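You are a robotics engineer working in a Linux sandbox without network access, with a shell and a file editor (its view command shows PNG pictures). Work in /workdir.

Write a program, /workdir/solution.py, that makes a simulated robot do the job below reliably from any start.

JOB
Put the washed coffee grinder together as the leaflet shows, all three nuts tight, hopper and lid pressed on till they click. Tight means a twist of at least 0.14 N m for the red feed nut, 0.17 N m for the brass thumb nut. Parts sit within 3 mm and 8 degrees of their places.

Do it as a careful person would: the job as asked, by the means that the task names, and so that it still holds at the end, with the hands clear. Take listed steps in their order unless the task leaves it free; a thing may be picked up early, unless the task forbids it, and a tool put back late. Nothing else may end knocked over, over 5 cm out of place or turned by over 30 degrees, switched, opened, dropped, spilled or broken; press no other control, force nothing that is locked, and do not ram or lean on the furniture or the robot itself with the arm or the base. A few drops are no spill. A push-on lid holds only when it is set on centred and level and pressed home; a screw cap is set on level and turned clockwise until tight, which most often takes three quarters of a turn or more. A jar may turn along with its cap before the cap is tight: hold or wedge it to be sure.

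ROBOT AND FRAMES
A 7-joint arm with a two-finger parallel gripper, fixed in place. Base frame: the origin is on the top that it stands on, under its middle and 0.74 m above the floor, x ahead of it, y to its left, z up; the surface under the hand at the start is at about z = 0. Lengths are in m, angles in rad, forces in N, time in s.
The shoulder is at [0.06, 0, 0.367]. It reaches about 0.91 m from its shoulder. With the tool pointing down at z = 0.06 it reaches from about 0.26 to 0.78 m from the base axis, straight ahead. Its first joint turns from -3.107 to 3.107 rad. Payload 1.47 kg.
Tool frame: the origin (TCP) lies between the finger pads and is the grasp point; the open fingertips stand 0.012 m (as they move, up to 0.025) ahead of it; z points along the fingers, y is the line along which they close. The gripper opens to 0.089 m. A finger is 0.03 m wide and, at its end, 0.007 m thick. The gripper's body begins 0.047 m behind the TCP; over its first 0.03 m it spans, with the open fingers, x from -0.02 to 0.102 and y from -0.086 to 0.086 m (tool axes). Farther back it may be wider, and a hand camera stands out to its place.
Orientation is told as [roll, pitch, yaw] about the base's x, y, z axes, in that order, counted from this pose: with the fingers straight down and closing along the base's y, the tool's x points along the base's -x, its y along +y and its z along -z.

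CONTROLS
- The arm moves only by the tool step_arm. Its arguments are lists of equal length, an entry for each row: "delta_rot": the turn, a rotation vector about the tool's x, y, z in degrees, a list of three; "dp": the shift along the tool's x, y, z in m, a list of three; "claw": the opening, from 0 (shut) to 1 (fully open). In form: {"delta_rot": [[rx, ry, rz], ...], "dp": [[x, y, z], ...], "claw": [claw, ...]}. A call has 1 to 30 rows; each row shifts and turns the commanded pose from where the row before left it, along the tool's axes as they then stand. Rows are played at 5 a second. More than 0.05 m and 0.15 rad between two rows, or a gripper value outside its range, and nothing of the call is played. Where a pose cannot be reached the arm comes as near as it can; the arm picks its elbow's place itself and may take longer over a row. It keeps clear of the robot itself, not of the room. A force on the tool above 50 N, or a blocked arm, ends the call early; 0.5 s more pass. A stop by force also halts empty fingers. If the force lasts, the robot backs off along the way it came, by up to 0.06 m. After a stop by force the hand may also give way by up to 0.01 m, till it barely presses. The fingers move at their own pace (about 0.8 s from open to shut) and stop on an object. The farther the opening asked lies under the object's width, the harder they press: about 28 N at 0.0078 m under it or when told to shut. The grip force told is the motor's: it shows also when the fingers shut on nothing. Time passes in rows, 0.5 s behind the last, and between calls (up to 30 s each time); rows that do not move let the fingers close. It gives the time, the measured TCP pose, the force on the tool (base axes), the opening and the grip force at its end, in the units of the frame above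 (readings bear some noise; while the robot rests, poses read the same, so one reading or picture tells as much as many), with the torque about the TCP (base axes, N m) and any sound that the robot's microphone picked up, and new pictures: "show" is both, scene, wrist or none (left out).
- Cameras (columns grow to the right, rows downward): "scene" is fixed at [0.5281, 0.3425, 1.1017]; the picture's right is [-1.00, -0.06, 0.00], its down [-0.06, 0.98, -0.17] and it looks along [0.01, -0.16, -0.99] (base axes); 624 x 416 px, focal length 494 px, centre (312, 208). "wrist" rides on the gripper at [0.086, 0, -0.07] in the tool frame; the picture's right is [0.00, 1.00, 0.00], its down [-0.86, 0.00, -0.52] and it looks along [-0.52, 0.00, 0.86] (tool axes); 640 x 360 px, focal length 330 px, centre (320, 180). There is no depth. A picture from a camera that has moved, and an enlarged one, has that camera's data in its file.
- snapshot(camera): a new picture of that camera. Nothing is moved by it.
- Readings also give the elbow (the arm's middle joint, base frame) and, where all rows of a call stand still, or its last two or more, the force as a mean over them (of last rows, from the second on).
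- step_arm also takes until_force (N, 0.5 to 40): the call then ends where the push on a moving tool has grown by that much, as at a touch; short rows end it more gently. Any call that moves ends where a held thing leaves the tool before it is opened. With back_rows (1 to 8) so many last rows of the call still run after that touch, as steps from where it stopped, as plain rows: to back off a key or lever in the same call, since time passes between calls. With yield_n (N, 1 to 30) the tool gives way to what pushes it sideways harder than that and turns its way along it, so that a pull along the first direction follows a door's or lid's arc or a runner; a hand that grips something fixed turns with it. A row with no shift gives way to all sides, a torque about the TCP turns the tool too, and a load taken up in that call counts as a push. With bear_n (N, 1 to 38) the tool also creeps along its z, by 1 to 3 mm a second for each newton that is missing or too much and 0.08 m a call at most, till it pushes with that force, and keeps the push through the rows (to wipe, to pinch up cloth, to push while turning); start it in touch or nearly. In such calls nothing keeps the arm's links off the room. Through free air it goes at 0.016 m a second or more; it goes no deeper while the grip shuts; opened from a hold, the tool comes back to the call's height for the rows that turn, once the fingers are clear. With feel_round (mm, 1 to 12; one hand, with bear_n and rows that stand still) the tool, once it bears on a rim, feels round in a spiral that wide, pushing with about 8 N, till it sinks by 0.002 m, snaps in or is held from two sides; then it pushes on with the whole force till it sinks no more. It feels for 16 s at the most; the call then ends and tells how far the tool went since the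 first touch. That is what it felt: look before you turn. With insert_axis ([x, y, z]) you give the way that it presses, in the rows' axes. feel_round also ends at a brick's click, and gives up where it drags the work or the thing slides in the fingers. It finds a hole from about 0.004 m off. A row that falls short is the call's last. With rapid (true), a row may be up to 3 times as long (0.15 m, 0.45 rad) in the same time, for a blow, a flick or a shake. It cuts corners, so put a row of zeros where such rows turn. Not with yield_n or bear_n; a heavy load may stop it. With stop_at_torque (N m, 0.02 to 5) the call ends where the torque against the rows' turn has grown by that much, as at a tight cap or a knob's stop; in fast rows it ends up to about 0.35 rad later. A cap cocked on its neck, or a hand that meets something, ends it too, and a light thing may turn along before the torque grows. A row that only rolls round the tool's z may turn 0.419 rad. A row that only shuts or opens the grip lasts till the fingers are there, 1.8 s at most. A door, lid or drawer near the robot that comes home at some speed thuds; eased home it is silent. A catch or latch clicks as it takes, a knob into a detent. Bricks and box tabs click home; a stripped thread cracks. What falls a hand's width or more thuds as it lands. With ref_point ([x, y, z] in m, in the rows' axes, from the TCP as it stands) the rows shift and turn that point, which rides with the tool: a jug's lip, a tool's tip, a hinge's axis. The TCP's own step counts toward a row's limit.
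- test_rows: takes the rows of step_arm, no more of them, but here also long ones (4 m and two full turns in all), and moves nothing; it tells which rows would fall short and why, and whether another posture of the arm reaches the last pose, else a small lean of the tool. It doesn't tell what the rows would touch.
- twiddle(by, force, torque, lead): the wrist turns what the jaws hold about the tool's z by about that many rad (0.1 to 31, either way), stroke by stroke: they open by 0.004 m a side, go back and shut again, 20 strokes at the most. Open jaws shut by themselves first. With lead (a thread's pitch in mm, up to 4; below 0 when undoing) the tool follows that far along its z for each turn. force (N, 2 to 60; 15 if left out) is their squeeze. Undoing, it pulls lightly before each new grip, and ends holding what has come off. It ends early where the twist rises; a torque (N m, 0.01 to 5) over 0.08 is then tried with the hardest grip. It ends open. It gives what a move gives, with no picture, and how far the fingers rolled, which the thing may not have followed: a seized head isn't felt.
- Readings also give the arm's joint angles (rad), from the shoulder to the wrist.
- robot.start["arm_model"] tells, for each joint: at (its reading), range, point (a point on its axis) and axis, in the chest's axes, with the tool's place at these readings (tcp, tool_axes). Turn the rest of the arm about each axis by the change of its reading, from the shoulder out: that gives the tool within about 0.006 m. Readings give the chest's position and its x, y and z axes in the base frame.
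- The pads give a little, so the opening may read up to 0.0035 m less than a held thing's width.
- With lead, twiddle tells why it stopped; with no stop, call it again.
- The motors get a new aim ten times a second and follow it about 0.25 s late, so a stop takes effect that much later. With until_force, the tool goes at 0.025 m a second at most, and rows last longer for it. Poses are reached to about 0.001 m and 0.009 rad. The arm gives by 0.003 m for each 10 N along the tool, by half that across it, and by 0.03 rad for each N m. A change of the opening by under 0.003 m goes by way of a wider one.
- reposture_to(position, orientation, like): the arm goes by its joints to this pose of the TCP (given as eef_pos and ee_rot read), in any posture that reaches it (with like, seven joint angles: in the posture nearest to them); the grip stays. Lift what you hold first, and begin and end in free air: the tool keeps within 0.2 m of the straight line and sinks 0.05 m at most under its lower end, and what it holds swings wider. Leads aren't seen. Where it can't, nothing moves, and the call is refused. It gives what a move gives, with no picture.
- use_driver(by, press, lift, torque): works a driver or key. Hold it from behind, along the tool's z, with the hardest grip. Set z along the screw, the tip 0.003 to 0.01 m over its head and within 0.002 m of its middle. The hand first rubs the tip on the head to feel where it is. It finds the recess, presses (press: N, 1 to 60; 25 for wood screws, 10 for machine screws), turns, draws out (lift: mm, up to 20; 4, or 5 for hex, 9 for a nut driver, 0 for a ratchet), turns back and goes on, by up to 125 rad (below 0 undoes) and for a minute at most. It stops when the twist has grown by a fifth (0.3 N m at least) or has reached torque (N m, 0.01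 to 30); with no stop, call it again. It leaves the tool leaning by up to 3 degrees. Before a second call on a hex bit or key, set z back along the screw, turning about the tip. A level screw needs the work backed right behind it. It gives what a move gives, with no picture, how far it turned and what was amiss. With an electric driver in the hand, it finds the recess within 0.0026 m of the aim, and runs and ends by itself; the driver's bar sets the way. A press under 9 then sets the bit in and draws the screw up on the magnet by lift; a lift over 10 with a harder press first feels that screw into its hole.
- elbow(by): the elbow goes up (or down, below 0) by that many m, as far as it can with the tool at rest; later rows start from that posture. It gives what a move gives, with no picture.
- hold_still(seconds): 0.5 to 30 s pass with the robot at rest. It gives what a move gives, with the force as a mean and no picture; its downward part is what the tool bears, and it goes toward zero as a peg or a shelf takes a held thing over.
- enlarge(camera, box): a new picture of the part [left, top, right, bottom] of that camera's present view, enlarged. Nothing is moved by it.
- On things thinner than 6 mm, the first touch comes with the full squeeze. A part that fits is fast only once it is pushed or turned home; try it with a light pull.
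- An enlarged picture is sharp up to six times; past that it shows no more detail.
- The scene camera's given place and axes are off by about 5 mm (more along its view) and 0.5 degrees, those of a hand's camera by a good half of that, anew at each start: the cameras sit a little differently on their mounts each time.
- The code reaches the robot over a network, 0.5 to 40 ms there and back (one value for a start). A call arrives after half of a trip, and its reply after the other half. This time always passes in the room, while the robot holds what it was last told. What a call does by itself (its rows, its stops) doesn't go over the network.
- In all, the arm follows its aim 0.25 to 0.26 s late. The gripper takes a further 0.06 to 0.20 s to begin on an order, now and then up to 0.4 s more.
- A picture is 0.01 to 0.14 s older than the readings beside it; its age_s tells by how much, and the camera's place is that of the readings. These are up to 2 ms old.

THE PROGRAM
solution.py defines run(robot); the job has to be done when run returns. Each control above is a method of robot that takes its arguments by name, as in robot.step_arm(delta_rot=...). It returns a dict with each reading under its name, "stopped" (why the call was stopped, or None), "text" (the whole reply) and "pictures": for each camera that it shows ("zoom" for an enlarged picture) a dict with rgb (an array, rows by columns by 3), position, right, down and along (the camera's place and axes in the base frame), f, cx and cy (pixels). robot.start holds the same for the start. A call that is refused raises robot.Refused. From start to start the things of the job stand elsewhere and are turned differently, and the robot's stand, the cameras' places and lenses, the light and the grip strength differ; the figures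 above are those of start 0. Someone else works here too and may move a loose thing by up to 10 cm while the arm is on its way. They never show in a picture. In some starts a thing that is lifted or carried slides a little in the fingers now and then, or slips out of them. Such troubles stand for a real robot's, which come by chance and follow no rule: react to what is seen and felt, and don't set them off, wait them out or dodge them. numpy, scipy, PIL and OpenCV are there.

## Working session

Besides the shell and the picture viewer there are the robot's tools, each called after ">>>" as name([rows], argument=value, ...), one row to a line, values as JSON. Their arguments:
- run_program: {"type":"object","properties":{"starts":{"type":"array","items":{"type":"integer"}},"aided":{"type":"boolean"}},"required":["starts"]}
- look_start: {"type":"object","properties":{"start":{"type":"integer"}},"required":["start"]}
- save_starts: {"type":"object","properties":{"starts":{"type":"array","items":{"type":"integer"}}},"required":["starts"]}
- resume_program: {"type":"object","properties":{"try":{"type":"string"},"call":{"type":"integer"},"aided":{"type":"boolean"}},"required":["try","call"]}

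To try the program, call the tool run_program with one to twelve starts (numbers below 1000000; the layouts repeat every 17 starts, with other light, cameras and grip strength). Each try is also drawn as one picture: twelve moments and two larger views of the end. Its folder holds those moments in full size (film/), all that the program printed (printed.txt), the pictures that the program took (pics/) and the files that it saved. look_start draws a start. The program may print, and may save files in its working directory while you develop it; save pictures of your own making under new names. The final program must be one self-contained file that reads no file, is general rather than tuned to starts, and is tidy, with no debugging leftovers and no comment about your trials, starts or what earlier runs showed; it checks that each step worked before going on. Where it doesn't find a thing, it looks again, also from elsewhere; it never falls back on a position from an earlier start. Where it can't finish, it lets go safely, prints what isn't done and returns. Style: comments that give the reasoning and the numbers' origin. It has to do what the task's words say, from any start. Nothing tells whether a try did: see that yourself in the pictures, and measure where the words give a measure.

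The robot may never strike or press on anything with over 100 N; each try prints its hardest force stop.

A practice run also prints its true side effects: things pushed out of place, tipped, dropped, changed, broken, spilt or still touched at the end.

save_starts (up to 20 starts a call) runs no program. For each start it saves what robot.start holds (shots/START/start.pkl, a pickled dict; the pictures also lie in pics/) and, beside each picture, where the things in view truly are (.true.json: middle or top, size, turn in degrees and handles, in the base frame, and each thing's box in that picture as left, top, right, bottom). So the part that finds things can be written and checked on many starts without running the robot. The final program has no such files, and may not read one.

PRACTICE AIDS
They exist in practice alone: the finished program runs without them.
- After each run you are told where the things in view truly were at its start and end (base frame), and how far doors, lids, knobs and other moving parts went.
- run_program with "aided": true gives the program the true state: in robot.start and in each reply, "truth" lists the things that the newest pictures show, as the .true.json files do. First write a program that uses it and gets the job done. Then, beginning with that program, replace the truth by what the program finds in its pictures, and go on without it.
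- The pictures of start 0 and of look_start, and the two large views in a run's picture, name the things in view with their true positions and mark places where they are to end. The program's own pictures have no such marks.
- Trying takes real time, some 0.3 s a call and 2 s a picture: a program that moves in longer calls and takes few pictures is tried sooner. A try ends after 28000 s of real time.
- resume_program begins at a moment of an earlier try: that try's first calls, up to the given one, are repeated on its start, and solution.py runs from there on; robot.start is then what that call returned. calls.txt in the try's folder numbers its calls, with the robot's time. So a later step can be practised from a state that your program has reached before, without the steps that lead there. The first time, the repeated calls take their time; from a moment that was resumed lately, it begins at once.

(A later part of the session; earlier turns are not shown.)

```bash
cd /workdir; cat src/d_arm.py src/k_fit.py
```

```text
# -------------------------------------------------------------------- arm

SHOULDER = np.array([0.06, 0.0, 0.367])
HAND_DOWN = np.diag([1.0, -1.0, -1.0])  # fingers down, camera towards +x
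ZERO_TURN = np.diag([-1.0, 1.0, -1.0])  # tool axes at roll = pitch = yaw = 0
FULL_WIDTH = 0.089
MAX_TWIST = 2.3  # the last joint ends at 3.1 rad, and the elbow's swing takes up to 0.7
ROW_SHIFT, ROW_TURN = 0.045, 0.14  # just under what a row allows


def hand(place, heading, lean=0.0):
    """A tool pose: the camera's side faces the heading, and with a lean
    above 0 the fingers point towards that side."""
    return pose(place, rot(UP * heading) @ HAND_DOWN @ rot([0, lean, 0]))


def stance(T):
    """A tool pose as the arm sees it: bearing, radius, height, the twist of
    the wrist, and the lean about the tool's x and y."""
    x, y, z = T[:3, 3]
    bearing = np.arctan2(y, x - SHOULDER[0])
    down = T[:3, :3].T @ -UP
    axis = np.cross(down, UP)
    lean = axis * np.arctan2(norm(axis), down[2]) / max(norm(axis), 1e-12)
    heading = yaw_of(T[:3, :3] @ rot(lean).T)
    return np.array([bearing, np.hypot(x - SHOULDER[0], y), z,
                     wrap(heading - bearing), lean[0], lean[1]])


def from_stance(s):
    bearing, radius, z, twist = s[:4]
    place = (SHOULDER[0] + radius * np.cos(bearing), radius * np.sin(bearing), z)
    return hand(place, bearing + twist) @ pose(axes=rot([s[4], s[5], 0]))


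def arc(A, B):
    """Rows from A to B round the shoulder, never winding the wrist past its stop."""
    a, b = stance(A), stance(B)
    d = b - a
    shift = norm([d[0] * max(a[1], b[1]), d[1], d[2]])
    turn = abs(d[0] + d[3]) + norm(d[4:])
    n = int(np.ceil(max(shift / ROW_SHIFT, turn / ROW_TURN, abs(d[3]) / 0.25, 1e-6)))
    return [from_stance(a + d * k / n) for k in range(1, n + 1)]


def straight(A, B, step=ROW_SHIFT):
    shift, turn = B[:3, 3] - A[:3, 3], rotvec(inv(A) @ B)
    n = int(np.ceil(max(norm(shift) / step, norm(turn) / ROW_TURN, 1e-6)))
    return [pose(A[:3, 3] + shift * k / n, A[:3, :3] @ rot(turn * k / n))
            for k in range(1, n + 1)]


def tip_reach(width):
    """How far the fingertips stand ahead of the TCP. They swing on 55 mm
    links, from 12 mm when open to 25 mm when nearly shut."""
    out = 0.0355 - (FULL_WIDTH - width) / 2
    return np.sqrt(0.055 ** 2 - out ** 2) - 0.030


class Chain:
    """The arm's joints. The third is left at zero, which keeps the elbow up."""
    FREE = [0, 1, 3, 4, 5, 6]

    def __init__(self, start):
        model = start["arm_model"]
        chest = pose(start["chest position"], np.array(start["chest axes"]).T)
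        self.at, self.range = np.array(model["at"]), np.array(model["range"])
        self.points = apply(chest, model["point"])
        self.axes = np.array([chest[:3, :3] @ a / norm(a) for a in model["axis"]])
        self.tool = chest @ pose(model["tcp"], np.array(model["tool_axes"]).T)

    def forward(self, q):
        T, points, axes = np.eye(4), [], []
        for point, axis, angle in zip(self.points, self.axes, q - self.at):
            points.append(apply(T, point))
            axes.append(T[:3, :3] @ axis)
            R = rot(axis * angle)
            T = T @ pose(point - R @ point, R)
        return T @ self.tool, np.array(points), np.array(axes)

    def solve(self, goal, guess=None):
        """Joint angles for the pose, with room to spare at the joints' ends and
        the elbow never quite straight, or None."""
        s = stance(goal)
        q = np.array([s[0], 0.3, 0, 1.8, 0, 1, -s[3]]) if guess is None else guess.copy()
        low, high = self.range[:, 0] + 0.05, self.range[:, 1] - 0.05
        low[3] = 0.55
        for _ in range(25):
            T, points, axes = self.forward(q)
            # 0.3 m of lever weighs a turn against a shift.
            error = np.r_[goal[:3, 3] - T[:3, 3], 0.3 * rotvec(goal @ inv(T))]
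            if norm(error) < 0.5 * MM:
                return q
            J = np.vstack([np.cross(axes, T[:3, 3] - points).T, 0.3 * axes.T])[:, self.FREE]
            step = np.linalg.solve(J.T @ J + 1e-4 * np.eye(6), J.T @ error)
            q[self.FREE] += step * min(1, 0.4 / np.abs(step).max())
            q = np.clip(q, low, high)
        return None


class Arm:
    """The robot's controls, in poses of the base frame."""

    def __init__(self, robot):
        self.robot, self.chain, self.heard = robot, Chain(robot.start), ""
        self.note(robot.start)
        self.aim, self.opening = self.tool, FULL_WIDTH

    def note(self, reply):
        turn = Rotation.from_euler("xyz", reply["ee_rot"]).as_matrix()
        self.tool = pose(reply["eef_pos"], turn @ ZERO_TURN)
        self.width, self.joints = reply["width"], np.array(reply["joint angles"])
        self.stopped = reply.get("stopped") or ""
        self.heard += reply.get("heard", "")
        self.reply = reply

    def call(self, control, **arguments):
        try:
            self.note(getattr(self.robot, control)(**arguments))
        except self.robot.Refused as refusal:
            raise Trouble("the robot refused: %s" % refusal) from None
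        if "left the tool" in self.stopped:
            self.aim = self.tool
            raise Slipped("it has slipped out of the fingers")

    def special(self, control, **arguments):
        """A control that moves the arm by itself, and leaves its aim where it ends."""
        self.call(control, **arguments)
        self.aim = self.tool

    def rest(self):
        self.call("hold_still", seconds=0.5)

    def can_play(self, path):
        """Asks the robot, which alone knows where it would be in its own way."""
        every = 1 + len(path) // 30
        try:
            return "would fall short" not in self.robot.test_rows(
                **self.rows(path[::-every][::-1]))
        except self.robot.Refused:
            return False

    def rows(self, path):
        steps = [inv(A) @ B for A, B in zip([self.aim] + path, path)]
        return dict(delta_rot=[np.degrees(rotvec(S)).tolist() for S in steps],
                    dp=[S[:3, 3].tolist() for S in steps],
                    claw=[self.opening / FULL_WIDTH] * len(steps))

    def play(self, path, **options):
        """Plays the poses as rows. Tells whether the tool got to the last one."""
        for k in range(0, len(path), 30):
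            part = path[k:k + 30]
            self.call("step_arm", **self.rows(part), show="none", **options)
            # The aim stays as commanded, unless the call was cut short.
            if self.stopped or not close(part[-1], self.tool, 6 * MM, 0.04):
                self.aim = self.tool
                return False
            self.aim = part[-1]
        return True

    def move(self, goal, step=ROW_SHIFT, **options):
        return self.play(straight(self.aim, goal, step), **options)

    def lower(self, z, force=5.0, step=2 * MM):
        """Straight down to that height or to a touch; tells whether it touched."""
        goal = at_height(self.aim, z)
        touched = not self.move(goal, step, until_force=force)
        if touched and apart(goal, self.tool) < 3 * MM:
            self.aim = at_height(goal, self.tool[2, 3])  # a touch leaves the aim on its line
        return touched

    def bear(self, force, **options):
        """Creeps straight down till the tool pushes with that force."""
        line = self.aim
        self.special("step_arm", **self.rows([line] * 2), show="none", bear_n=force,
                     insert_axis=(line[:3, :3].T @ -UP).tolist(), **options)

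    def settle(self, goal):
        """The joints stick by up to 1 mm, so aim past the goal by what is missing."""
        for _ in range(4):
            shift, turn = (goal - self.tool)[:3, 3], rotvec(goal @ inv(self.tool))
            if norm(shift[:2]) < 0.35 * MM and abs(shift[2]) < MM and norm(turn) < 0.006:
                break
            self.move(pose(self.aim[:3, 3] + 0.7 * shift, rot(0.7 * turn) @ self.aim[:3, :3]))

    def unwind(self, joint):
        """Rolls the hand till the last joint is back at that angle."""
        by = joint - self.joints[6]
        rows = int(abs(by) / 0.4) + 1
        self.play([self.aim @ flat(0, 0, by * k / rows) for k in range(1, rows + 1)])

    def grip(self, opening):
        self.opening = float(np.clip(opening, 0, FULL_WIDTH))
        self.play([self.aim] * 4)


# ---------------------------------------------------------------- fitting

PITCH = 1.25  # mm; the threads are M8
THREAD = 7.5 * MM  # how high over its seat a nut rests on its thread's start
TIGHT = 0.22  # N m: the 0.14 and 0.17 asked for, and the wrist's noise of 0.02 on top
SEATED = 2.5 * MM  # the job allows 3 mm
ATTEMPTS = 10


class Assembly(Handling):
    """Fits the parts one by one."""

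    def goal_for(self, place, over=0.0):
        """The tool pose that has the held part that high over its place."""
        return shifted(self.base @ place @ inv(self.held.pose), UP * over)

    def placing(self, seat):
        place = self.best_placing(self.held, seat)
        if place is None:
            raise Trouble("it cannot go on from this grip")
        return place

    def bring(self, seat):
        """Brings the held part just over its stud, shaft or socket. Returns its place."""
        kind, arm = self.held.kind, self.arm
        over = max(kind.entry + 0.025, BASE.height + 0.015 - seat[2, 3])
        for _ in range(3):
            place = self.placing(seat)
            self.go(self.goal_for(place, over))
            if self.base_stayed():
                break
        else:
            self.go(self.goal_for(place, over))
        arm.move(self.goal_for(place, kind.entry + 0.025), step=0.02)
        before = self.held.pose
        if not self.look_in_hand():
            raise Trouble("it does not lie in the fingers as it did")
        if not close(before, self.held.pose, 2 * MM, 0.04):
            place = self.placing(seat)
            self.go(self.goal_for(place, kind.entry + 0.025))
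        arm.move(self.goal_for(place, kind.entry + 2 * MM), step=0.01)
        arm.settle(self.goal_for(place, kind.entry + 2 * MM))
        return place

    def slide_on(self, place):
        """Lowers the held part with a light push, to its place or its thread."""
        arm, goal = self.arm, self.goal_for(place, THREAD * (self.held.kind.shape in THREADED))
        for caught in range(4):
            arm.bear(6, **dict(feel_round=3) if caught else {})
            self.feel_grip()
            if arm.tool[2, 3] - goal[2, 3] < SEATED:
                return
        raise Trouble("it sticks %.0f mm short of its place" % ((arm.tool - goal)[2, 3] / MM))

    def press_home(self):
        """Presses harder and harder till it clicks. The grip bears some 20 N."""
        for force in (10, 14, 18, 22):
            if "snap" not in self.arm.heard:
                self.arm.bear(force)
        if "snap" not in self.arm.heard:
            raise Trouble("it does not click")

    def see_on_seat(self, kind, place):
        """The pose of the part on its stud, shaft or socket, at whatever height;
        None if it is not there."""
        shape, goal = kind.shape, self.base @ place
        give = [0.5 * MM, 0.5 * MM, 1.5 * MM, 0.01, 0.01, 0.05 * (kind.period > 0)]
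        pictures = [self.eyes.hand_view(apply(goal, shape.points))]
        guesses = [shifted(goal, UP * z * MM) for z in (0, 4, 8)]
        T, share = best_fit(shape, guesses, pictures, give, blockers=self.grinder())
        if share < 0.65:
            middle = apply(goal, shape.weight) + UP * kind.entry / 2
            pictures = self.close_ups(middle, max(shape.radius, (kind.entry + shape.height) / 2))
            guesses = [shifted(goal, UP * z) for z in np.arange(0, kind.entry, 3 * MM)]
            T, share = best_fit(shape, guesses, pictures, give, blockers=self.grinder())
        return T if share > SURE else None

    def confirm(self, kind, place, allowed):
        """Notes the part as fitted if it is seen no higher than allowed over its place."""
        T = self.see_on_seat(kind, place)
        if T is None:
            self.lost[kind] = (self.base @ place)[:3, 3]
            raise Trouble("it is not to be seen on its seat")
        if T[2, 3] - place[2, 3] > allowed:
            self.loose.append(Thing(kind, T))
            raise Trouble("it sits %.0f mm too high" % ((T - place)[2, 3] / MM))
        self.fitted.append(Thing(kind, at_height(place, T[2, 3])))

    def rise_over(self, kind, place):
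        """Straight up, till the fingertips are clear of the part and the studs."""
        top = max(place[2, 3] + kind.shape.height + THREAD, BASE.height * (kind.shape is SLEEVE))
        self.arm.move(at_height(self.arm.aim, top + 0.042), step=0.02)

    def put_on(self, kind, seat):
        self.fetch(kind, seat)
        place = self.bring(seat)
        self.arm.heard = ""
        self.slide_on(place)
        if kind.shape in CLICKING:
            self.press_home()
        self.release(LOOSE)
        self.rise_over(kind, place)
        self.confirm(kind, place, SEATED + THREAD * (kind.shape in THREADED))

    def recover(self, kind, seat):
        """After a trouble: gets the hand clear and empty, and finds what fell."""
        arm, held = self.arm, self.held
        if held is None:
            return
        where = arm.tool @ held.pose
        arm.grip(held.grip.width - SQUEEZE)  # a stop may have halted the fingers
        if arm.width > arm.opening + 3 * MM:
            if apart(where, self.base) < 0.1:
                arm.move(at_height(arm.aim, max(arm.aim[2, 3], 0.2)), step=5 * MM, until_force=15)
            return self.set_down(held.kind.seats[0])
        self.held, self.lost[held.kind] = None, where[:3, 3]
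        if held.kind is kind and apart(where, self.base @ seat) < 0.03:
            # It may have fallen into place; only a click would still be missing.
            self.confirm(kind, seat, -1 if kind.shape in CLICKING
                         else SEATED + THREAD * (kind.shape in THREADED))
        else:
            self.look_for(held.kind)

    def screw_down(self, nut):
        """One go at a nut that sits on its thread. Tells whether the twist rose."""
        arm, grip, seat = self.arm, nut.kind.grips[0], nut.kind.seats[0]
        over_foot = grip.tips + tip_reach(grip.width)
        goal = hand(apply(self.base @ nut.pose, (0, 0, over_foot)), stance(self.base)[0])
        arm.opening = grip.width + SPARE
        self.go(shifted(goal, 0.025 * UP))
        arm.settle(shifted(goal, 0.025 * UP))
        if arm.lower(goal[2, 3], step=4 * MM):
            raise Trouble("the fingers met something on the way down")
        arm.settle(goal)
        joint = arm.joints[6]
        # The hand follows the thread whether the nut does or not, so it ends
        # before the fingertips reach what the nut sits on.
        while (left := arm.tool[2, 3] - (seat[2, 3] + over_foot - 3 * MM)) > 0.3 * MM:
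            arm.special("twiddle", by=min(WHOLE * left / MM / PITCH, 30), torque=TIGHT, lead=PITCH)
            if arm.stopped or arm.reply["fingers rolled"] < 1:
                break
        tight = "torque asked for" in arm.stopped
        arm.opening = arm.width
        self.rise_over(nut.kind, nut.pose)
        arm.unwind(joint)
        return tight

    def tighten(self):
        """Screws the last fitted nut down till it is tight on its seat."""
        for _ in range(4):
            nut = self.fitted[-1]
            seat = at_height(nut.pose, nut.kind.seats[0][2, 3])
            tight = self.screw_down(nut)
            self.fitted.pop()
            self.confirm(nut.kind, seat, SEATED + THREAD)
            if tight and self.fitted[-1].pose[2, 3] - seat[2, 3] < SEATED:
                return
        raise Trouble("it does not get tight on its seat")

    def fit_part(self, kind, seat):
        count = len(self.fitted)
        for attempt in range(ATTEMPTS):
            try:
                if attempt:
                    self.recover(kind, seat)
                if len(self.fitted) == count:
                    self.put_on(kind, seat)
                if kind.shape in THREADED:
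                    self.tighten()
                return
            except Trouble as trouble:
                print("%s: %s" % (kind.name, trouble))
        raise Trouble("the %s would not go on" % kind.name)

    def leave(self):
        """Lets go of anything held and takes the hand well clear."""
        if self.held:
            self.recover(self.held.kind, self.held.kind.seats[0])
        self.go(from_stance([stance(self.arm.aim)[0], 0.31, HIGH, 0, 0, 0]))


def run(robot):
    job = Assembly(robot)
    steps = [(kind, seat) for kind in STEPS for seat in kind.seats]
    try:
        job.unfold()
        job.survey()
        job.calibrate()
        while steps:
            job.fit_part(*steps[0])
            print("fitted: %s" % steps.pop(0)[0].name)
    except Trouble as trouble:
        print("stopped: %s" % trouble)
    try:
        job.leave()
    except Trouble as trouble:
        print("while leaving: %s" % trouble)
    if steps:
        print("not done: %s" % ", ".join(kind.name for kind, _ in steps))
    else:
        print("the grinder is assembled")
```

```bash
cd /workdir; cat src/e_sight.py src/f_room.py src/g_scan.py src/h_eyes.py
```

```text
# --------------------------------------------------------------- pictures

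class Picture:
    """Pixels, and the pose of the camera (x right, y down, z along) that took them."""

    def __init__(self, rgb, camera, f, centre):
        self.rgb, self.camera, self.f, self.centre = rgb, camera, f, np.array(centre)
        self.size = np.array(rgb.shape[1::-1])
        self.in_front = []  # (shape, pose) of the fingers, where they are in view
        # The root evens out the grain between dark and bright parts.
        self.smooth = cv2.GaussianBlur(16 * np.sqrt(rgb.astype(np.float32) + 4), (0, 0), 0.7)

    @classmethod
    def of(cls, shot):
        u, _, vt = np.linalg.svd(np.array([shot["right"], shot["down"], shot["along"]]).T)
        return cls(shot["rgb"], pose(shot["position"], u @ vt), shot["f"],
                   (shot["cx"] - 0.5, shot["cy"] - 0.5))

    @property
    def eye(self):
        return self.camera[:3, 3]

    def pixels(self, points):
        p = apply(inv(self.camera), points)
        return self.centre + self.f * p[..., :2] / np.maximum(p[..., 2:], 1e-3)

    def rays(self, uv):
        """Lines of sight, in the camera's axes."""
        uv = (np.asarray(uv) - self.centre) / self.f
        return np.concatenate([uv, np.ones_like(uv[..., :1])], -1)

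    def on_level(self, uv, z=0.0):
        rays = self.rays(uv) @ self.camera[:3, :3].T
        return self.eye + rays * (z - self.eye[2]) / np.minimum(rays[..., 2:], -1e-3)

    def shows(self, uv, border=3):
        return ((uv > border) & (uv < self.size - 1 - border)).all(-1)

    def silhouette(self, shape, T, corner=(0, 0), size=None):
        """A mask of the shape, for the whole picture or a window of it."""
        mask = np.zeros((self.size if size is None else size)[::-1], np.uint8)
        for lump in shape.lumps:
            corners = np.round(self.pixels(apply(T, lump)) - corner).astype(np.int32)
            cv2.fillConvexPoly(mask, cv2.convexHull(corners), 1)
        return mask

    def nearest_edges(self, uv, across, reach):
        """For each pixel, how far across the best colour step lies, and its strength."""
        t = np.arange(-reach - 1, reach + 1.01, 0.5)
        profile = 0
        for aside in (-1.5, 0, 1.5):
            xy = (uv + aside * across[:, ::-1] * [1, -1])[:, None] + t[:, None] * across[:, None]
            profile += cv2.remap(self.smooth, xy.astype(np.float32), None, cv2.INTER_LINEAR,
                                 borderMode=cv2.BORDER_REPLICATE) / 3
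        step, t = np.linalg.norm(profile[:, 2:] - profile[:, :-2], axis=2), t[2:-2]
        before, here, after = step[:, :-2], step[:, 1:-1], step[:, 2:]
        # Among clear steps the nearer one wins.
        worth = np.minimum(here, 30) * np.exp(-(t / reach) ** 2) * (here >= before) * (here > after)
        pick = np.arange(len(uv)), worth.argmax(1)
        a, b, c = before[pick], here[pick], after[pick]
        offset = t[pick[1]] + 0.25 * (a - c) / np.minimum(a - 2 * b + c, -1e-6)
        found = worth[pick] > 0
        return np.where(found, offset, 0), np.where(found, b, 0)

    def trace(self, T, edges):
        """For edges of a thing at T: the places, pixels and pixel directions
        of those in view."""
        points = apply(T, edges[0])
        uv = self.pixels(points)
        tangent = self.pixels(points + 0.1 * MM * edges[1] @ T[:3, :3].T) - uv
        length = np.linalg.norm(tangent, axis=1)
        keep = self.shows(uv)
        keep &= length > 0.1 * length[keep].max(initial=0)  # not those seen end on
        return points[keep], uv[keep], tangent[keep] / length[keep, None]


def unblocked_edges(shape, T, eye, blockers):
    points, along = shape.edges(apply(inv(T), eye))
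    keep = np.ones(len(points), bool)
    for other, place in blockers:
        keep &= ~other.hides(apply(inv(place) @ T, points), apply(inv(place), eye))
    return points[keep], along[keep]


def nudge(p):
    return pose(p[:3], rot(p[3:]))


def fit(shape, T, pictures, give, frame=None, blockers=(), reach=1.5 * MM, camera_give=None):
    """Moves the shape till its edges lie on those in the pictures.

    give is how far T may be off: three shifts and three turns, in the axes of
    frame. With camera_give the cameras are corrected too, all alike. Returns
    the pose, the share of its edges that were found, and the cameras' nudge."""
    frame = pose(T[:3, 3]) if frame is None else frame
    give = np.maximum(np.r_[give, np.zeros(6) if camera_give is None else camera_give], 1e-7)
    p, place = np.zeros(12), T
    models = [unblocked_edges(shape, T, picture.eye, [*blockers, *picture.in_front])
              for picture in pictures]
    for span in reach * np.array([1, 0.7, 0.5, 0.3, 0.3]):
        rows, seen = [], 0
        for picture, edges in zip(pictures, models):
            # Nudging the camera is the same as nudging the scene the other way.
            camera = picture.camera
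            back = camera @ inv(nudge(p[6:])) @ inv(camera)
            points, uv, tangent = picture.trace(back @ place, edges)
            if len(points) < 12:
                continue
            pixel = norm(points.mean(0) - picture.eye) / picture.f
            across = tangent[:, ::-1] * [1, -1]
            offset, strength = picture.nearest_edges(uv, across, max(span / pixel, 1.5))
            # Each edge found fixes a plane through the eye that the point must lie in.
            target = uv + offset[:, None] * across
            normal = np.cross(picture.rays(target), picture.rays(target + tangent))
            normal /= np.linalg.norm(normal, axis=1, keepdims=True)
            local = apply(inv(camera), points)
            in_frame = apply(inv(frame), points)
            normal_f = normal @ (inv(frame) @ camera)[:3, :3].T
            J = np.hstack([normal_f, np.cross(in_frame, normal_f),
                           -normal, -np.cross(local, normal)])
            # Neighbouring points err alike: a picture counts as some 30 points,
            # each good to 0.08 mm or a quarter of a pixel.
            weight = np.clip(strength / 20, 0, 1) * (strength > 4) * 30 / len(points)
            rows.append(np.c_[J, (normal * local).sum(1), weight / max(0.08 * MM, pixel / 4) ** 2,
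                              np.full(len(J), max(span / 3, 0.15 * MM, pixel / 2))])
            seen += len(points)
        if not rows:
            return T, 0.0, np.eye(4)
        rows = np.vstack(rows)
        J, (miss, weight, scale), step = rows[:, :12] * give, rows[:, 12:].T, np.zeros(12)
        for _ in range(6):
            w = weight / (1 + ((miss + J @ step) / scale) ** 2) ** 2
            step = -np.linalg.solve(J.T @ (J * w[:, None]) + np.eye(12),
                                    J.T @ (w * miss) + p / give)
        p += step * give
        place = frame @ nudge(p[:6]) @ inv(frame) @ T
    found = (weight > 0) & (np.abs(miss + J @ step) < 2 * scale)
    return place, found.sum() / seen, nudge(p[6:])


# ------------------------------------------------------------------- room

class Block:
    """Room that something takes up: a box at T from lo to hi, or the cylinder
    within it, less its bore. A slope cuts it down to a wedge that rises along its y."""

    def __init__(self, T, lo, hi, cylinder=False, bore=0.0, slope=None):
        lo, hi = np.array(lo), np.array(hi)
        self.frame = T @ pose((lo + hi) / 2)
        self.half, self.bore, self.slope = (hi - lo) / 2, bore, slope
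        self.corner = self.half[:2].min() if cylinder else 0.0

    def distance(self, points):
        p = apply(inv(self.frame), points)
        q = np.abs(p) - self.half
        x, y = q[..., 0] + self.corner, q[..., 1] + self.corner
        side = np.hypot(np.maximum(x, 0), np.maximum(y, 0)) - self.corner
        if self.bore:
            side = np.maximum(side, self.bore - np.hypot(p[..., 0], p[..., 1]))
        distance = np.hypot(np.maximum(side, 0), np.maximum(q[..., 2], 0))
        if self.slope:
            rise = (p[..., 2] - self.slope * p[..., 1]) / np.hypot(1, self.slope)
            return np.maximum(distance, rise)
        return distance


def blocks_of(shape, T):
    if shape is LEAFLET:
        # 10 mm are added for a place that is known from afar only.
        return [Block(T, shape.lo - 0.01 * np.array([1, 2, 0]), shape.hi + 0.01 * np.array([1, 0, 1]),
                      slope=265 / 193)]
    solids = [s for s in shape.solids if not s.cut]
    blocks = [Block(T, lump.min(0), lump.max(0), True, solid.profile[:, 0].min() * MM)
              if isinstance(solid, Lathe) else Block(T, lump.min(0), lump.max(0))
              for solid, lump in zip(solids, shape.lumps)]
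    if shape is BASE:
        blocks.append(Block(T, (-0.08, -0.045, 0), (0.08, 0.055, 0.07)))
    return blocks


# The robot's own stand, as the scene camera shows it: the plate, the round
# foot under it and the arm's column on it.
STAND = [Block(np.eye(4), (-0.13, -0.127, 0.065), (0.144, 0.222, 0.102)),
         Block(np.eye(4), (-0.12, -0.12, 0), (0.12, 0.12, 0.07), cylinder=True),
         Block(np.eye(4), (0.005, -0.055, 0.1), (0.115, 0.055, 0.42), cylinder=True)]

# Any loose part may have been moved unseen, so the hand travels over the tallest.
CLUTTER = Block(np.eye(4), (-2, -2, 0), (2, 2, HOPPER.height))

# One finger as it hides things from the hand camera, 1 mm larger all round:
# its pad's face at y = 0, its tip at z = 0.
FINGER = Shape(box(-17, 17, -1, 8.5, -70, 1), box(-10, 10, 0, 14, -70, -6),
               box(-17, 17, 0, 36, -90, -32))


def fingers(tool, width):
    return [(FINGER, tool @ flat(0, 0, turn) @ pose((0, width / 2, tip_reach(width))))
            for turn in (0, HALF)]


def hand_balls(width):
    """The hand as balls (x, y, z, radius) in the tool frame, from side views of it."""
    # A finger, by (x, y out from its pad, z from its tip, radius) in mm. Its
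    # outer link swings from 33 mm out to 46 mm as the hand shuts.
    finger = [(x, y, z, 0) for x in range(-15, 16, 5) for y in (0, 7) for z in (0, -6, -13, -22)]
    finger += [(x, 7, z, 7) for x in (-9, 0, 9) for z in (-15, -24, -34)]
    shut = 1 - width / FULL_WIDTH
    link = np.linspace((10, -44), (33 + 13 * shut, -79 + 13 * shut), 5)
    finger += [(x, y, z, 10) for x in (-7, 7) for y, z in link]
    finger = np.array(finger) * MM + [0, width / 2, tip_reach(width), 0]
    body = [(x, y, -62, 15) for x in (-6, 13) for y in range(-36, 37, 18)]
    body += [(3, y, z, r) for y in (-24, 0, 24) for z, r in ((-85, 28), (-110, 31))]
    body += [(0, y, -135, 38) for y in (-12, 12)] + [(0, 0, -168, 54), (0, 0, -215, 55)]
    casing = [(-45, y, z, 13) for y in (-14, 0, 14) for z in (-90, -106)]  # on the hand's back
    camera = [(x, y, z, 14) for x, z in ((84, -73), (98, -78), (88, -86))
              for y in (-5, 5)] + [(68, 0, -95, 12), (50, 0, -106, 14)]
    return np.vstack([finger, finger * [1, -1, 1, 1], np.array(body + casing + camera) * MM])


def clearance(poses, balls, blocks):
    """The least gap between the balls, carried through the poses, and the blocks."""
    poses = np.array(poses)
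    points = balls[:, :3] @ poses[:, :3, :3].transpose(0, 2, 1) + poses[:, None, :3, 3]
    gap = 0.05  # more than this is of no interest
    for block in blocks:
        near = block.distance(poses[:, :3, 3]) < 0.2 + 0.15 * (block.half[2] > 0.1)
        if near.any():
            gap = min(gap, (block.distance(points[near]) - balls[:, 3]).min())
    return gap

# ---------------------------------------------------------------- finding

def blur(image, sigma):
    return cv2.GaussianBlur(image.astype(np.float32), (0, 0), sigma)


def disc(radius):
    return cv2.getStructuringElement(cv2.MORPH_ELLIPSE, (2 * radius + 1,) * 2)


def table_colour(tint):
    """The table is the big blue thing: its log colour, and the pixels like it."""
    blue, bright = tint[..., 2] - tint[..., 0], tint.mean(-1)
    bluish = (blue > 0.17) & (bright > np.log(55))
    if bluish.mean() < 0.02:
        raise Trouble("no table in the picture")
    colour = np.median(tint[bluish], axis=0)
    like = (np.abs(blue - colour[2] + colour[0]) < 0.22) & (np.abs(bright - colour.mean()) < 0.55)
    return colour, like & (blue > 0.1)


class TopView(Picture):
    """A picture redrawn as if its camera looked straight down, with a
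    millimetre of the table to each pixel, and what is bare table in it."""
    WAYS = 8  # edge directions told apart
    MARGIN = 40  # the farthest that a search slides, in pixels

    def __init__(self, source):
        _, like = table_colour(np.log(blur(source.rgb, 1) + 10))
        like = cv2.morphologyEx(like.astype(np.uint8), cv2.MORPH_OPEN, disc(3))
        ground = source.on_level(np.argwhere(like)[::7, ::-1])[:, :2]
        lo = np.maximum(ground.min(0) - 0.04, [-0.4, -1.0])
        hi = np.minimum(ground.max(0) + 0.04, [1.05, 1.0])
        if (hi - lo).min() < 0.05:
            raise Trouble("no table in the picture")
        x, y = np.meshgrid(np.arange(lo[0], hi[0], MM), np.arange(hi[1], lo[1], -MM))
        uv = source.pixels(np.dstack([x, y, 0 * x])).astype(np.float32)
        rgb = cv2.remap(source.rgb, uv, None, cv2.INTER_LINEAR, borderMode=cv2.BORDER_REPLICATE)
        eye = source.eye
        super().__init__(rgb, pose(eye, HAND_DOWN), eye[2] / MM,
                         ((eye[0] - lo[0]) / MM, (hi[1] - eye[1]) / MM))
        self.source, self.valid = source, source.shows(uv, 1)
        for shape, T in source.in_front:
            self.valid &= cv2.remap(source.silhouette(shape, T), uv, None, cv2.INTER_NEAREST) == 0
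        self.find_edges()
        self.find_table()

    def find_edges(self):
        dx, dy = (cv2.Sobel(self.smooth, cv2.CV_32F, *d) / 8 for d in ((1, 0), (0, 1)))
        xx, yy, xy = (dx * dx).sum(2), (dy * dy).sum(2), (dx * dy).sum(2)
        self.slope = np.sqrt(xx + yy)
        across = np.arctan2(2 * xy, xx - yy) / 2
        ridge = self.slope >= 0.97 * blur(self.slope, 1.2)
        strength = np.clip((self.slope - 1.5) / 4, 0, 1) * ridge * self.valid
        self.edge_maps = np.stack([
            (100 * blur(strength * (np.abs(wrap(across - k * np.pi / self.WAYS, np.pi)) < 0.4),
                        0.6)).astype(np.uint8) for k in range(self.WAYS)])
        self.edge_maps = np.pad(self.edge_maps, [(0,), (self.MARGIN,), (self.MARGIN,)])

    def find_table(self):
        tint = np.log(blur(self.rgb, 0.8) + 10)
        _, like = table_colour(np.where(self.valid[..., None], tint, 0))
        like &= self.valid & (self.slope < 4)
        # The light varies over the table, so compare with the table close by.
        small = cv2.resize(np.dstack([tint * like[..., None], like]), None, fx=0.125, fy=0.125,
                           interpolation=cv2.INTER_AREA)
        small = blur(small, 3) + 0.01 * blur(small, 15) + 1e-6 * small.mean((0, 1))
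        self.tint = tint - cv2.resize(small[..., :3] / small[..., 3:], tuple(self.size))
        bright = self.tint.mean(2)
        hue = np.linalg.norm(self.tint - bright[..., None], axis=2)
        bare = like & (hue < 0.1) & (bright > -0.35) & (bright < 0.25)
        self.bare = cv2.morphologyEx(bare.astype(np.uint8), cv2.MORPH_OPEN, disc(2)) > 0
        # The table is the hull of its large bare patches.
        _, label, stats, _ = cv2.connectedComponentsWithStats(self.bare.astype(np.uint8))
        area = np.r_[0, stats[1:, cv2.CC_STAT_AREA]]
        self.table = np.zeros(bare.shape, np.uint8)
        if area.max() > 0:
            hull = cv2.convexHull(cv2.findNonZero((area > area.max() / 8)[label].astype(np.uint8)))
            cv2.fillConvexPoly(self.table, hull, 1)
        self.table = (self.table > 0) & self.valid
        # Rings show the table through their middle; 50 mm across at the most.
        self.covered = self.table & (area < 2200)[label]

    def spots(self):
        """Middles and radii of the round patches that cover the table and
        have some bare table round them, largest first."""
        depth = cv2.distanceTransform(self.covered.astype(np.uint8), cv2.DIST_L2, 5)
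        peaks = np.argwhere((depth >= cv2.dilate(depth, disc(4))) & (depth > 5) & (depth < 95))
        circle = np.c_[np.cos(np.arange(0, WHOLE, 0.1)), np.sin(np.arange(0, WHOLE, 0.1))]
        found = []
        for v, u in sorted(peaks.tolist(), key=lambda p: -depth[p[0], p[1]]):
            ring = np.clip((u, v) + (1.3 * depth[v, u] + 10) * circle, 0, self.size - 1).astype(int)
            if (self.bare[ring[:, 1], ring[:, 0]].mean() > 0.15
                    and all(np.hypot(u - a, v - b) > 0.8 * r for a, b, r in found)):
                found.append((u, v, depth[v, u]))
        return found

    def slide(self, shape, T, reach):
        """The best shift of up to reach pixels for the shape's edges, and its worth."""
        points, uv, tangent = self.trace(T, shape.sketch(apply(inv(T), self.eye)))
        if len(uv) < 12:
            return 0.0, T
        way = np.round(np.arctan2(tangent[:, 0], -tangent[:, 1]) * self.WAYS / np.pi).astype(int)
        windows = np.lib.stride_tricks.sliding_window_view(
            self.edge_maps, (2 * reach + 1,) * 2, axis=(1, 2))
        u, v = (np.round(uv).astype(int) + self.MARGIN - reach).T
        worth = windows[way % self.WAYS, v, u].sum(0, dtype=np.uint16) / len(uv)
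        row, col = np.unravel_index(worth.argmax(), worth.shape)
        lifted = 1 - points[:, 2].mean() / self.eye[2]  # what is nearer the eye moves faster
        return worth.max() / 100, shifted(T, np.array([col - reach, reach - row, 0]) * MM * lifted)

    def outline(self, shape, T):
        """A window of the picture and the shape's silhouette in it."""
        uv = self.pixels(apply(T, shape.points))
        lo = np.clip(uv.min(0) - 11, 0, self.size - 1).astype(int)
        hi = np.clip(uv.max(0) + 11, lo + 1, self.size).astype(int)
        return np.s_[lo[1]:hi[1], lo[0]:hi[0]], self.silhouette(shape, T, lo, hi - lo)

    def judge(self, shape, T, hue):
        """From 0 to 1: how well the silhouette is covered, how bare a band
        round it is, and how near the hue inside is to the given one."""
        window, mask = self.outline(shape, T)
        band = cv2.dilate(mask, disc(9)) > cv2.dilate(mask, disc(4))
        inside = (mask > 0) & ~self.bare[window]
        if not inside.any() or not band.any():
            return 0.0
        table = self.table[window]
        covered = (self.covered[window] | ~table)[mask > 0].mean()
        bare = (self.bare[window] + 0.6 * ~table)[band].mean()
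        red, green, blue = np.median(self.tint[window][inside], axis=0)
        off = np.abs(np.array([red - blue, red - green]) - hue) / (0.3 * hue + [0.15, 0.07])
        # Glare bleaches metal, so a wrong hue counts for a third at the most.
        return covered ** 2 * min(bare / 0.7, 1) ** 0.5 * (1 - np.clip(off.max() - 1, 0, 1) / 3)

    def try_kind(self, kind, rest, u, v):
        """How well the kind, resting that way, explains the spot, and in which pose."""
        shape = kind.shape
        weight = apply(rest, shape.weight)
        middle = self.on_level((u, v), weight[2])
        period = kind.period if abs(rest[2, 2]) > 0.99 else WHOLE
        yaws = np.arange(0, period + 1e-6, np.clip(3 * MM / shape.radius, 0.05, 0.2))
        reach = int(4 + 0.55 * min(kind.core / MM, 45))
        rest = shifted(rest, -weight * [1, 1, 0])
        worth, T = max((self.slide(shape, flat(*middle[:2], yaw) @ rest, reach) for yaw in yaws),
                       key=lambda tried: tried[0])
        if worth < 0.25:
            return 0.0, T
        give = [3 * MM, 3 * MM, 0, 0, 0, 0.1 * (period > 0)]
        T, share, _ = fit(shape, T, [self.source], give, reach=2 * MM)
        # A thing cut off by the picture's border is no sure find.
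        whole = self.source.shows(self.source.pixels(apply(T, shape.points))).mean()
        return share * min(worth / 0.45, 1) * whole * self.judge(shape, T, kind.hue), T

    def claim(self, taken, shape, T):
        """Marks the silhouette as taken, unless it largely is already."""
        window, mask = self.outline(shape, T)
        if not mask.any() or taken[window][mask > 0].mean() > 0.35:
            return False
        taken[window] |= mask > 0
        return True

    def find(self, kinds, known=(), within=None, fallen=False):
        """The things of these kinds, as (score, kind, pose), best first. What
        the known (shape, pose) pairs explain is passed over, and with within =
        (pose, distance) so is all that lies farther from there. Unless they
        may have fallen, the things are taken to stand upright."""
        taken, found = np.zeros(self.bare.shape, bool), []
        for shape, T in known:
            window, mask = self.outline(shape, T)
            taken[window] |= mask > 0
        sure = taken.copy()
        for u, v, radius in self.spots():
            if sure[v, u] or within and apart(pose(self.on_level((u, v))), within[0]) > within[1]:
                continue
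            for kind in kinds:
                if not (0.2 if fallen else 0.5) * kind.core < radius * MM < 1.4 * kind.core + 7 * MM:
                    continue
                for rest in kind.rests if fallen else kind.rests[:1]:
                    score, T = self.try_kind(kind, rest, u, v)
                    if score > 0.42:
                        found.append((score, kind, T))
                    if score > 0.72:
                        self.claim(sure, kind.shape, T)
        found.sort(key=lambda one: -one[0])
        return [one for one in found if self.claim(taken, one[1].shape, one[2])]

    def find_leaflet(self):
        """The leaflet's pose, or None. Any long straight side of a large patch
        may be its lower edge."""
        contours, _ = cv2.findContours(self.covered.astype(np.uint8), cv2.RETR_LIST,
                                       cv2.CHAIN_APPROX_SIMPLE)
        tried = []
        for contour in contours:
            if cv2.contourArea(contour) < 15000:
                continue
            corners = self.on_level(cv2.approxPolyDP(contour, 5, True)[:, 0].astype(float))
            for a, b in zip(corners, np.roll(corners, 1, 0)):
                if norm(b - a) < 0.08:
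                    continue
                yaws = np.arctan2(*(b - a)[1::-1]) + np.arange(-0.04, 0.041, 0.01)
                for (end, turn, side), yaw in itertools.product(
                        [(a, 0, 1), (b, 0, -1), (a, HALF, -1), (b, HALF, 1)], yaws):
                    T = flat(*end[:2], yaw + turn) @ flat(side * 0.21, 0.0965)
                    tried.append(self.slide(LEAFLET, T, 15))
        best = 0.4, None
        for _, T in sorted(tried, key=lambda one: -one[0])[:12]:
            T, share, _ = fit(LEAFLET, T, [self], [0.01, 0.01, 0, 0, 0, 0.03], reach=8 * MM)
            window, mask = self.outline(LEAFLET, T)
            face = (mask > 0) & self.table[window]
            pale = (self.tint[window].mean(2) > -0.3) & ~self.bare[window]
            if face.sum() > 12000:
                best = max(best, (share * pale[face].mean(), T), key=lambda one: one[0])
        return best[1]


# ---------------------------------------------------------------- cameras

class Eyes:
    """Takes pictures. The hand camera's place is taken from the tool's pose and
    a mount that gets corrected, since the one told is some mm off."""

    def __init__(self, robot, arm):
        self.robot, self.arm = robot, arm
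        self.wide = Picture.of(robot.start["pictures"]["wrist"])
        self.told = self.mount = inv(arm.tool) @ self.wide.camera
        self.scene_error = np.zeros(3)

    def hand_view(self, points=None):
        """A picture from the hand, enlarged to the points if any are given."""
        self.arm.rest()
        if points is None:
            shot = self.robot.snapshot(camera="wrist")["pictures"]["wrist"]
        else:
            self.wide.camera, size = self.arm.tool @ self.mount, self.wide.size
            uv = self.wide.pixels(points)
            half = size * np.clip(((np.ptp(uv, axis=0) + 30) / size).max(), 0.2, 0.98) / 2
            middle = np.clip((uv.min(0) + uv.max(0)) / 2, half, size - half)
            frame = np.r_[middle - half, middle + half].tolist()
            shot = self.robot.enlarge(camera="wrist", box=frame)["pictures"]["zoom"]
        picture = Picture.of(shot)
        # The camera's axes are told more finely than the tool's angles.
        picture.tool = pose(self.arm.tool[:3, 3], (picture.camera @ inv(self.told))[:3, :3])
        picture.camera = picture.tool @ self.mount
        picture.in_front = fingers(picture.tool, self.arm.width)
        return picture

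    def scene_view(self):
        """The scene picture, pieced together from enlarged ninths of it."""
        whole = Picture.of(self.robot.snapshot(camera="scene")["pictures"]["scene"])
        width, height = whole.size
        rgb = cv2.resize(whole.rgb, (3 * width, 3 * height), interpolation=cv2.INTER_CUBIC)
        _, table = table_colour(np.log(blur(rgb, 2) + 10))
        for i, j in itertools.product(range(3), repeat=2):
            window = np.s_[j * height:(j + 1) * height, i * width:(i + 1) * width]
            if table[window].mean() > 0.04:
                frame = (np.array([i, j, i + 1, j + 1]) / 3 * [width, height, width, height])
                shot = self.robot.enlarge(camera="scene", box=frame.tolist())["pictures"]["zoom"]
                tile = cv2.resize(shot["rgb"], (width, height))
                # Each ninth has an exposure of its own.
                gain = np.median(((rgb[window] + 1.0) / (tile + 1.0))[table[window]], axis=0)
                rgb[window] = np.clip(tile * gain, 0, 255)
        return Picture(rgb, shifted(whole.camera, -self.scene_error), 3 * whole.f,
                       3 * whole.centre + 1)
```

```bash
cd /workdir; cat src/i_job.py
```

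```text
# -------------------------------------------------------------- workplace

HIGH = 0.37  # a TCP height that clears the leaflet with any part in hand
SURE = 0.55  # share of edges found: 0.7 or more if a part is there, under 0.4 if not


class Thing:
    """A part at a pose. One that is in doubt may lie quite another way."""

    def __init__(self, kind, T, grip=None, doubt=False):
        self.kind, self.pose, self.grip, self.doubt = kind, T, grip, doubt

    def points(self):
        return apply(self.pose, self.kind.shape.points)

    def on_table(self):
        """Whether it stands upright on the table."""
        return stands(self.pose) and self.pose[2, 3] < 0.01

    def balls(self):
        return np.pad(self.points()[::3], [(0, 0), (0, 1)])


def best_fit(shape, guesses, pictures, give, **options):
    """The pose and the share of found edges for the guess that fits best."""
    return max((fit(shape, T, pictures, give, **options)[:2] for T in guesses),
               key=lambda result: result[1])


class Workplace:
    """Knows what stands where, and moves the hand among it."""

    def __init__(self, robot):
        self.arm = Arm(robot)
        self.eyes = Eyes(robot, self.arm)
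        self.leaflet = self.base = None
        self.loose, self.fitted = [], []  # the poses of fitted parts are on the base
        self.held = None  # its pose is in the tool frame
        self.lost = {}  # for a kind of which a part went astray: where that was
        self.ground = np.zeros((0, 3))  # points well inside the table

    # ---- moving

    def grinder(self):
        if self.base is None:
            return []
        return [(BASE, self.base)] + [(t.kind.shape, self.base @ t.pose) for t in self.fitted]

    def standing(self, *but):
        things = [(t.kind.shape, t.pose) for t in self.loose if t not in but]
        return things + self.grinder() + [(LEAFLET, self.leaflet)] * (self.leaflet is not None)

    def blocks(self, *but):
        return STAND + [b for shape, T in self.standing(*but) for b in blocks_of(shape, T)]

    def reaches(self, path):
        """Whether the arm can follow the poses, with its forearm and wrist clear
        of everything. They are some 50 mm in radius, and the elbow may swing."""
        q, forearms = None, []
        for T in path:
            q = self.arm.chain.solve(T, q)
            if q is None or abs(stance(T)[3]) > MAX_TWIST + 0.3:
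                return False
            joints = self.arm.chain.forward(q)[1]
            forearms.append(np.linspace(joints[3], joints[5], 6))
        forearms = np.vstack(forearms)
        return forearms[:, 2].min() > 0.08 and all(
            block.distance(forearms).min() > 0.08 for block in self.blocks()[len(STAND):])

    def route(self, goal):
        """Up, round and down, no higher than it takes to pass 20 mm clear."""
        start, blocks = self.arm.aim, self.blocks()[len(STAND):] + [CLUTTER]
        balls = hand_balls(max(self.arm.width, self.arm.opening * (self.held is None)))
        if self.held:
            balls = np.vstack([balls, self.held.balls()])
        if self.base is not None:
            # The base may have been moved by 0.1 m too; its studs are cleared by 8 mm.
            blocks.append(Block(self.base, (-0.17, -0.11, 0), (0.17, 0.11, BASE.height - 0.012)))
        # Closer than 10 mm to the stand only where the way begins or ends as close.
        least = min(clearance([start, goal], balls, STAND) - 2 * MM, 0.01)
        lowest = HIGH if self.leaflet is None else min(start[2, 3], goal[2, 3])
        for z in np.r_[np.arange(lowest, HIGH, 0.015), HIGH]:
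            up, over = (at_height(T, max(z, T[2, 3])) for T in (start, goal))
            across = arc(up, over)
            if (clearance([up] + across, balls, blocks) > 0.02
                    and clearance(across, balls, STAND) > least):
                # Rows that stand still keep the lagging arm from cutting corners.
                path = straight(start, up) + [up] + across + [over] + straight(over, goal)
                if self.reaches(path):
                    return path
        return None

    def can_go(self, goal, *then):
        route = self.route(goal)
        return route is not None and self.arm.can_play(route + list(then))

    def go(self, goal):
        arm = self.arm
        path = straight(arm.aim, goal) if close(arm.aim, goal, 0.012, 0.1) else self.route(goal)
        if path is None:
            raise Trouble("there is no clear way for the hand")
        if not arm.play(path):
            raise Trouble("the hand did not get there: %s" % (arm.stopped or "it fell short"))
        if not close(arm.aim, arm.tool, 1.5 * MM, 0.012):
            arm.aim = arm.tool  # touches shift the robot's own aim a little; follow it

    def unfold(self):
        """Brings the arm into its elbow-up posture, high over the table."""
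        arm = self.arm
        arm.move(at_height(arm.aim, max(HIGH, arm.aim[2, 3])))
        goal = from_stance([stance(arm.aim)[0], 0.31, HIGH, 0, 0, 0])
        angles = Rotation.from_matrix(goal[:3, :3] @ ZERO_TURN).as_euler("xyz")
        arm.special("reposture_to", position=goal[:3, 3].tolist(), orientation=angles.tolist(),
                    like=arm.chain.solve(goal).tolist())

    def view_pose(self, target, distance, twist, lean):
        """A tool pose from which the hand camera looks at the target, or None."""
        T = hand(target, stance(pose(target, HAND_DOWN))[0] + twist, lean)
        camera = T @ self.eyes.mount
        T = shifted(T, target - camera[:3, 3] - distance * camera[:3, 2])
        if self.reaches([T]) and clearance([T], hand_balls(FULL_WIDTH), self.blocks()) > 0.022:
            return T
        return None

    def viewpoints(self, target, distance):
        """Takes the hand camera to one side of the target after another, some 25
        degrees apart at least. The steepest view comes first."""
        taken = []
        for farther, lean, twist in itertools.product(
                (0, 0.08), (0.3, 0, 0.6, 0.9, -0.3, 1.2), (0, 1.5, -1.5, 0.8, -0.8, 2.2, -2.2)):
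            goal = self.view_pose(target, distance + farther, twist, lean)
            if goal is None:
                continue
            along, eye = (goal @ self.eyes.mount)[:3, 2:].T
            hidden = any(shape.hides(apply(inv(T), [target]), apply(inv(T), eye))[0]
                         for shape, T in self.standing() if shape in (BASE, LEAFLET))
            if not hidden and all(along @ other < 0.9 for other in taken) and self.can_go(goal):
                taken.append(along)
                self.go(goal)
                yield

    def close_ups(self, target, radius, count=2):
        """Pictures of all within that radius of the target, from different sides."""
        around = target + radius * np.vstack([np.eye(3), -np.eye(3)])
        sides = itertools.islice(self.viewpoints(target, 0.19 + radius / 2), count)
        return [self.eyes.hand_view(around) for _ in sides]

    def views(self, around):
        """Pictures of the table from both cameras, spreading out from that point.
        The arm hides another part of it from the scene camera each time."""
        left = [p for p in self.ground if 0.25 < norm(p[:2] - SHOULDER[:2]) < 0.75]
        point, distance = around * [1, 1, 0] + 0.01 * UP, 0.3
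        while point is not None:
            for _ in itertools.islice(self.viewpoints(point, distance), 2 if distance < 0.4 else 1):
                yield self.eyes.hand_view()
                yield self.eyes.scene_view()
            point, distance = min(left, key=lambda p: norm((p - around)[:2]), default=None), 0.47
            left = [p for p in left if norm(p - point) > 0.2]

    # ---- looking

    def take_in(self, picture, within=None, sought=None):
        """Notes what the picture shows of the things that stand on the table.
        New ones of the sought kind are left to the caller."""
        view = TopView(picture)
        if self.leaflet is None:
            self.leaflet = view.find_leaflet()
        done = [t.kind for t in self.fitted + [self.held] if t]
        kinds = [k for k in STEPS if done.count(k) < len(k.seats)]
        upright = [t for t in self.loose if t.on_table()]
        seen = []
        for score, kind, T in view.find(kinds + [GRINDER] * (self.base is None),
                                        self.standing(*upright), within):
            if kind is GRINDER:
                self.base = T if self.base is None else self.base
                continue
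            others = sorted((t for t in upright if t.kind is kind and t not in seen),
                            key=lambda t: apart(t.pose, T))
            if others and apart(others[0].pose, T) < 0.02:
                thing = others[0]
            elif ([t.kind for t in self.loose] + done).count(kind) < len(kind.seats):
                if kind is sought:
                    continue
                thing = Thing(kind, T, doubt=kind in self.lost)
                self.loose.append(thing)
            elif others and score > 0.7 and apart(others[0].pose, T) < 0.13:
                thing = others[0]  # someone has moved it
            else:
                continue
            thing.pose = T
            seen.append(thing)
        return view

    def survey(self):
        view = self.take_in(self.eyes.scene_view())
        inner = cv2.erode(view.table.astype(np.uint8), np.ones((141, 141), np.uint8), borderValue=0)
        self.ground = view.on_level(np.argwhere(inner[::20, ::20])[:, ::-1] * 20.0)
        views = self.views(self.arm.tool[:3, 3])
        parts = sum(len(kind.seats) for kind in STEPS)
        while self.base is None or self.leaflet is None or len(self.loose) < parts:
            picture = next(views, None)
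            if picture is None:
                break  # parts are looked for again when their turn comes
            self.take_in(picture)
        if self.base is None or self.leaflet is None:
            raise Trouble("the base and the leaflet are not both to be seen")

    def find_base(self):
        """Finds the base in the hand camera's view, roughly."""
        for _ in itertools.islice(self.viewpoints(self.base[:3, 3] + 0.15 * UP, 0.3), 3):
            found = TopView(self.eyes.hand_view()).find([GRINDER], within=(self.base, 0.2))
            if found:
                self.base = found[0][2]
                return
        raise Trouble("the base is not to be seen near where it was")

    def calibrate(self):
        """Looks at the base from several sides. Only the camera's true mount
        makes these views agree, so they fix both that and the base."""
        rough, pictures = self.base, []
        self.find_base()
        for twist, lean in ((0, 0.35), (2.1, 0), (-2.1, 0)):
            goals = (self.view_pose(apply(self.base, (0, 0, 0.09)), distance, twist, lean)
                     for distance in (0.2, 0.24, 0.28))
            goal = next((T for T in goals if T is not None), None)
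            if goal is not None:
                self.go(goal)
                pictures.append(self.eyes.hand_view(apply(self.base, np.vstack(BASE.lumps[1:]))))
                self.fit_mount(pictures, 5 * MM)
        # With the shaft where a held part will be, errors cancel just there.
        for twist in (-2.3, -0.8, 0.8, 2.3):
            goal = hand(apply(self.base, (0, 0, 0.165)), stance(self.base)[0] + twist)
            if clearance([goal], hand_balls(FULL_WIDTH), self.blocks()) > 0.01 and self.can_go(goal):
                self.go(goal)
                pictures.append(self.eyes.hand_view(
                    apply(self.base, np.vstack([BASE.lumps[1], BASE.lumps[4]]))))
                self.fit_mount(pictures, 2.5 * MM)
        if len(pictures) < 4 or self.fit_mount(pictures, 1.5 * MM) < SURE:
            raise Trouble("the views of the base do not agree")
        # All else that the scene camera showed is off by as much as the base was,
        # unless that is more than the camera's error and the base has been moved.
        error = (rough - self.base)[:3, 3] * (apart(rough, self.base) < 0.03)
        self.eyes.scene_error += error
        self.ground -= error
        self.leaflet = shifted(self.leaflet, -error)
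        for thing in self.loose:
            thing.pose = shifted(thing.pose, -error)

    def fit_mount(self, pictures, reach):
        # The mount is told to about 3 mm across the view, 7 along it and 6 mrad.
        self.base, share, change = fit(
            BASE, self.base, pictures, [3 * MM, 3 * MM, 0, 0, 0, 0.03], reach=reach,
            camera_give=[3 * MM, 3 * MM, 7 * MM, 0.006, 0.006, 0.006])
        self.eyes.mount = self.eyes.mount @ change
        for picture in pictures:
            picture.camera = picture.tool @ self.eyes.mount
        return share

    def fit_base(self, pictures):
        """The base's pose and the share of its edges found, past all that is on it."""
        for picture in pictures if self.held else []:
            picture.in_front.append((self.held.kind.shape, picture.tool @ self.held.pose))
        return fit(BASE, self.base, pictures, [3 * MM, 3 * MM, 0, 0, 0, 0.03],
                   blockers=self.grinder()[1:], reach=3 * MM)[:2]

    def base_stayed(self):
        """Checks from where the hand is that the base has not been moved, and
        measures it anew if it seems so."""
        T, share = self.fit_base([self.eyes.hand_view()])
        if share > SURE and close(T, self.base, 1.5 * MM, 0.02):
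            return True
        before = self.base
        self.find_base()
        if close(self.base, before, 4 * MM, 0.06):
            self.base = before
        T, share = self.fit_base(self.close_ups(self.base[:3, 3] + 0.145 * UP, 0.08, 3))
        if share < 0.4:
            raise Trouble("the base cannot be measured")
        self.base = before if close(T, before, 0.7 * MM, 0.008) else T
        return False

    def examine(self, kind, T):
        """Finds out how a part lies that may have fallen, and notes it. Returns
        it, or None if close pictures from two sides do not show it."""
        shape, middle = kind.shape, apply(T, kind.shape.weight)
        pictures, guesses = self.close_ups(middle, shape.radius + 0.035), [T]
        for picture in pictures:
            view = TopView(picture)
            expected = view.pixels(middle)
            u, v = next((spot[:2] for spot in view.spots()
                         if norm(spot[:2] - expected) < 15 + shape.radius / MM / 2), expected)
            guesses += [view.try_kind(kind, rest, u, v)[1] for rest in kind.rests]
        # It may lean on something, or rest a little otherwise than reckoned.
        T, share = best_fit(shape, guesses, pictures, [3 * MM, 3 * MM, MM, 0.04, 0.04, 0.15],
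                            blockers=self.standing(), reach=2.5 * MM)
        if share < SURE:
            return None
        if shape in REVERSIBLE and T[2, 2] < -0.5:
            T = T @ pose((0, 0, shape.height), HAND_DOWN)
        self.loose.append(Thing(kind, flat(*T[:2, 3], yaw_of(T)) if stands(T) else T))
        return self.loose[-1]

    def look_for(self, kind):
        """Finds a part that is not where it was, however it lies."""
        tried = []
        for picture in self.views(self.lost.get(kind, self.arm.tool[:3, 3])):
            view = self.take_in(picture, sought=kind)
            for _, _, T in view.find([kind], self.standing(), fallen=True):
                if all(apart(T, other) > 0.015 for other in tried):
                    tried.append(T)
                    thing = self.examine(kind, T)
                    if thing is not None:
                        return thing
        raise Trouble("the %s is nowhere to be seen" % kind.name)
```

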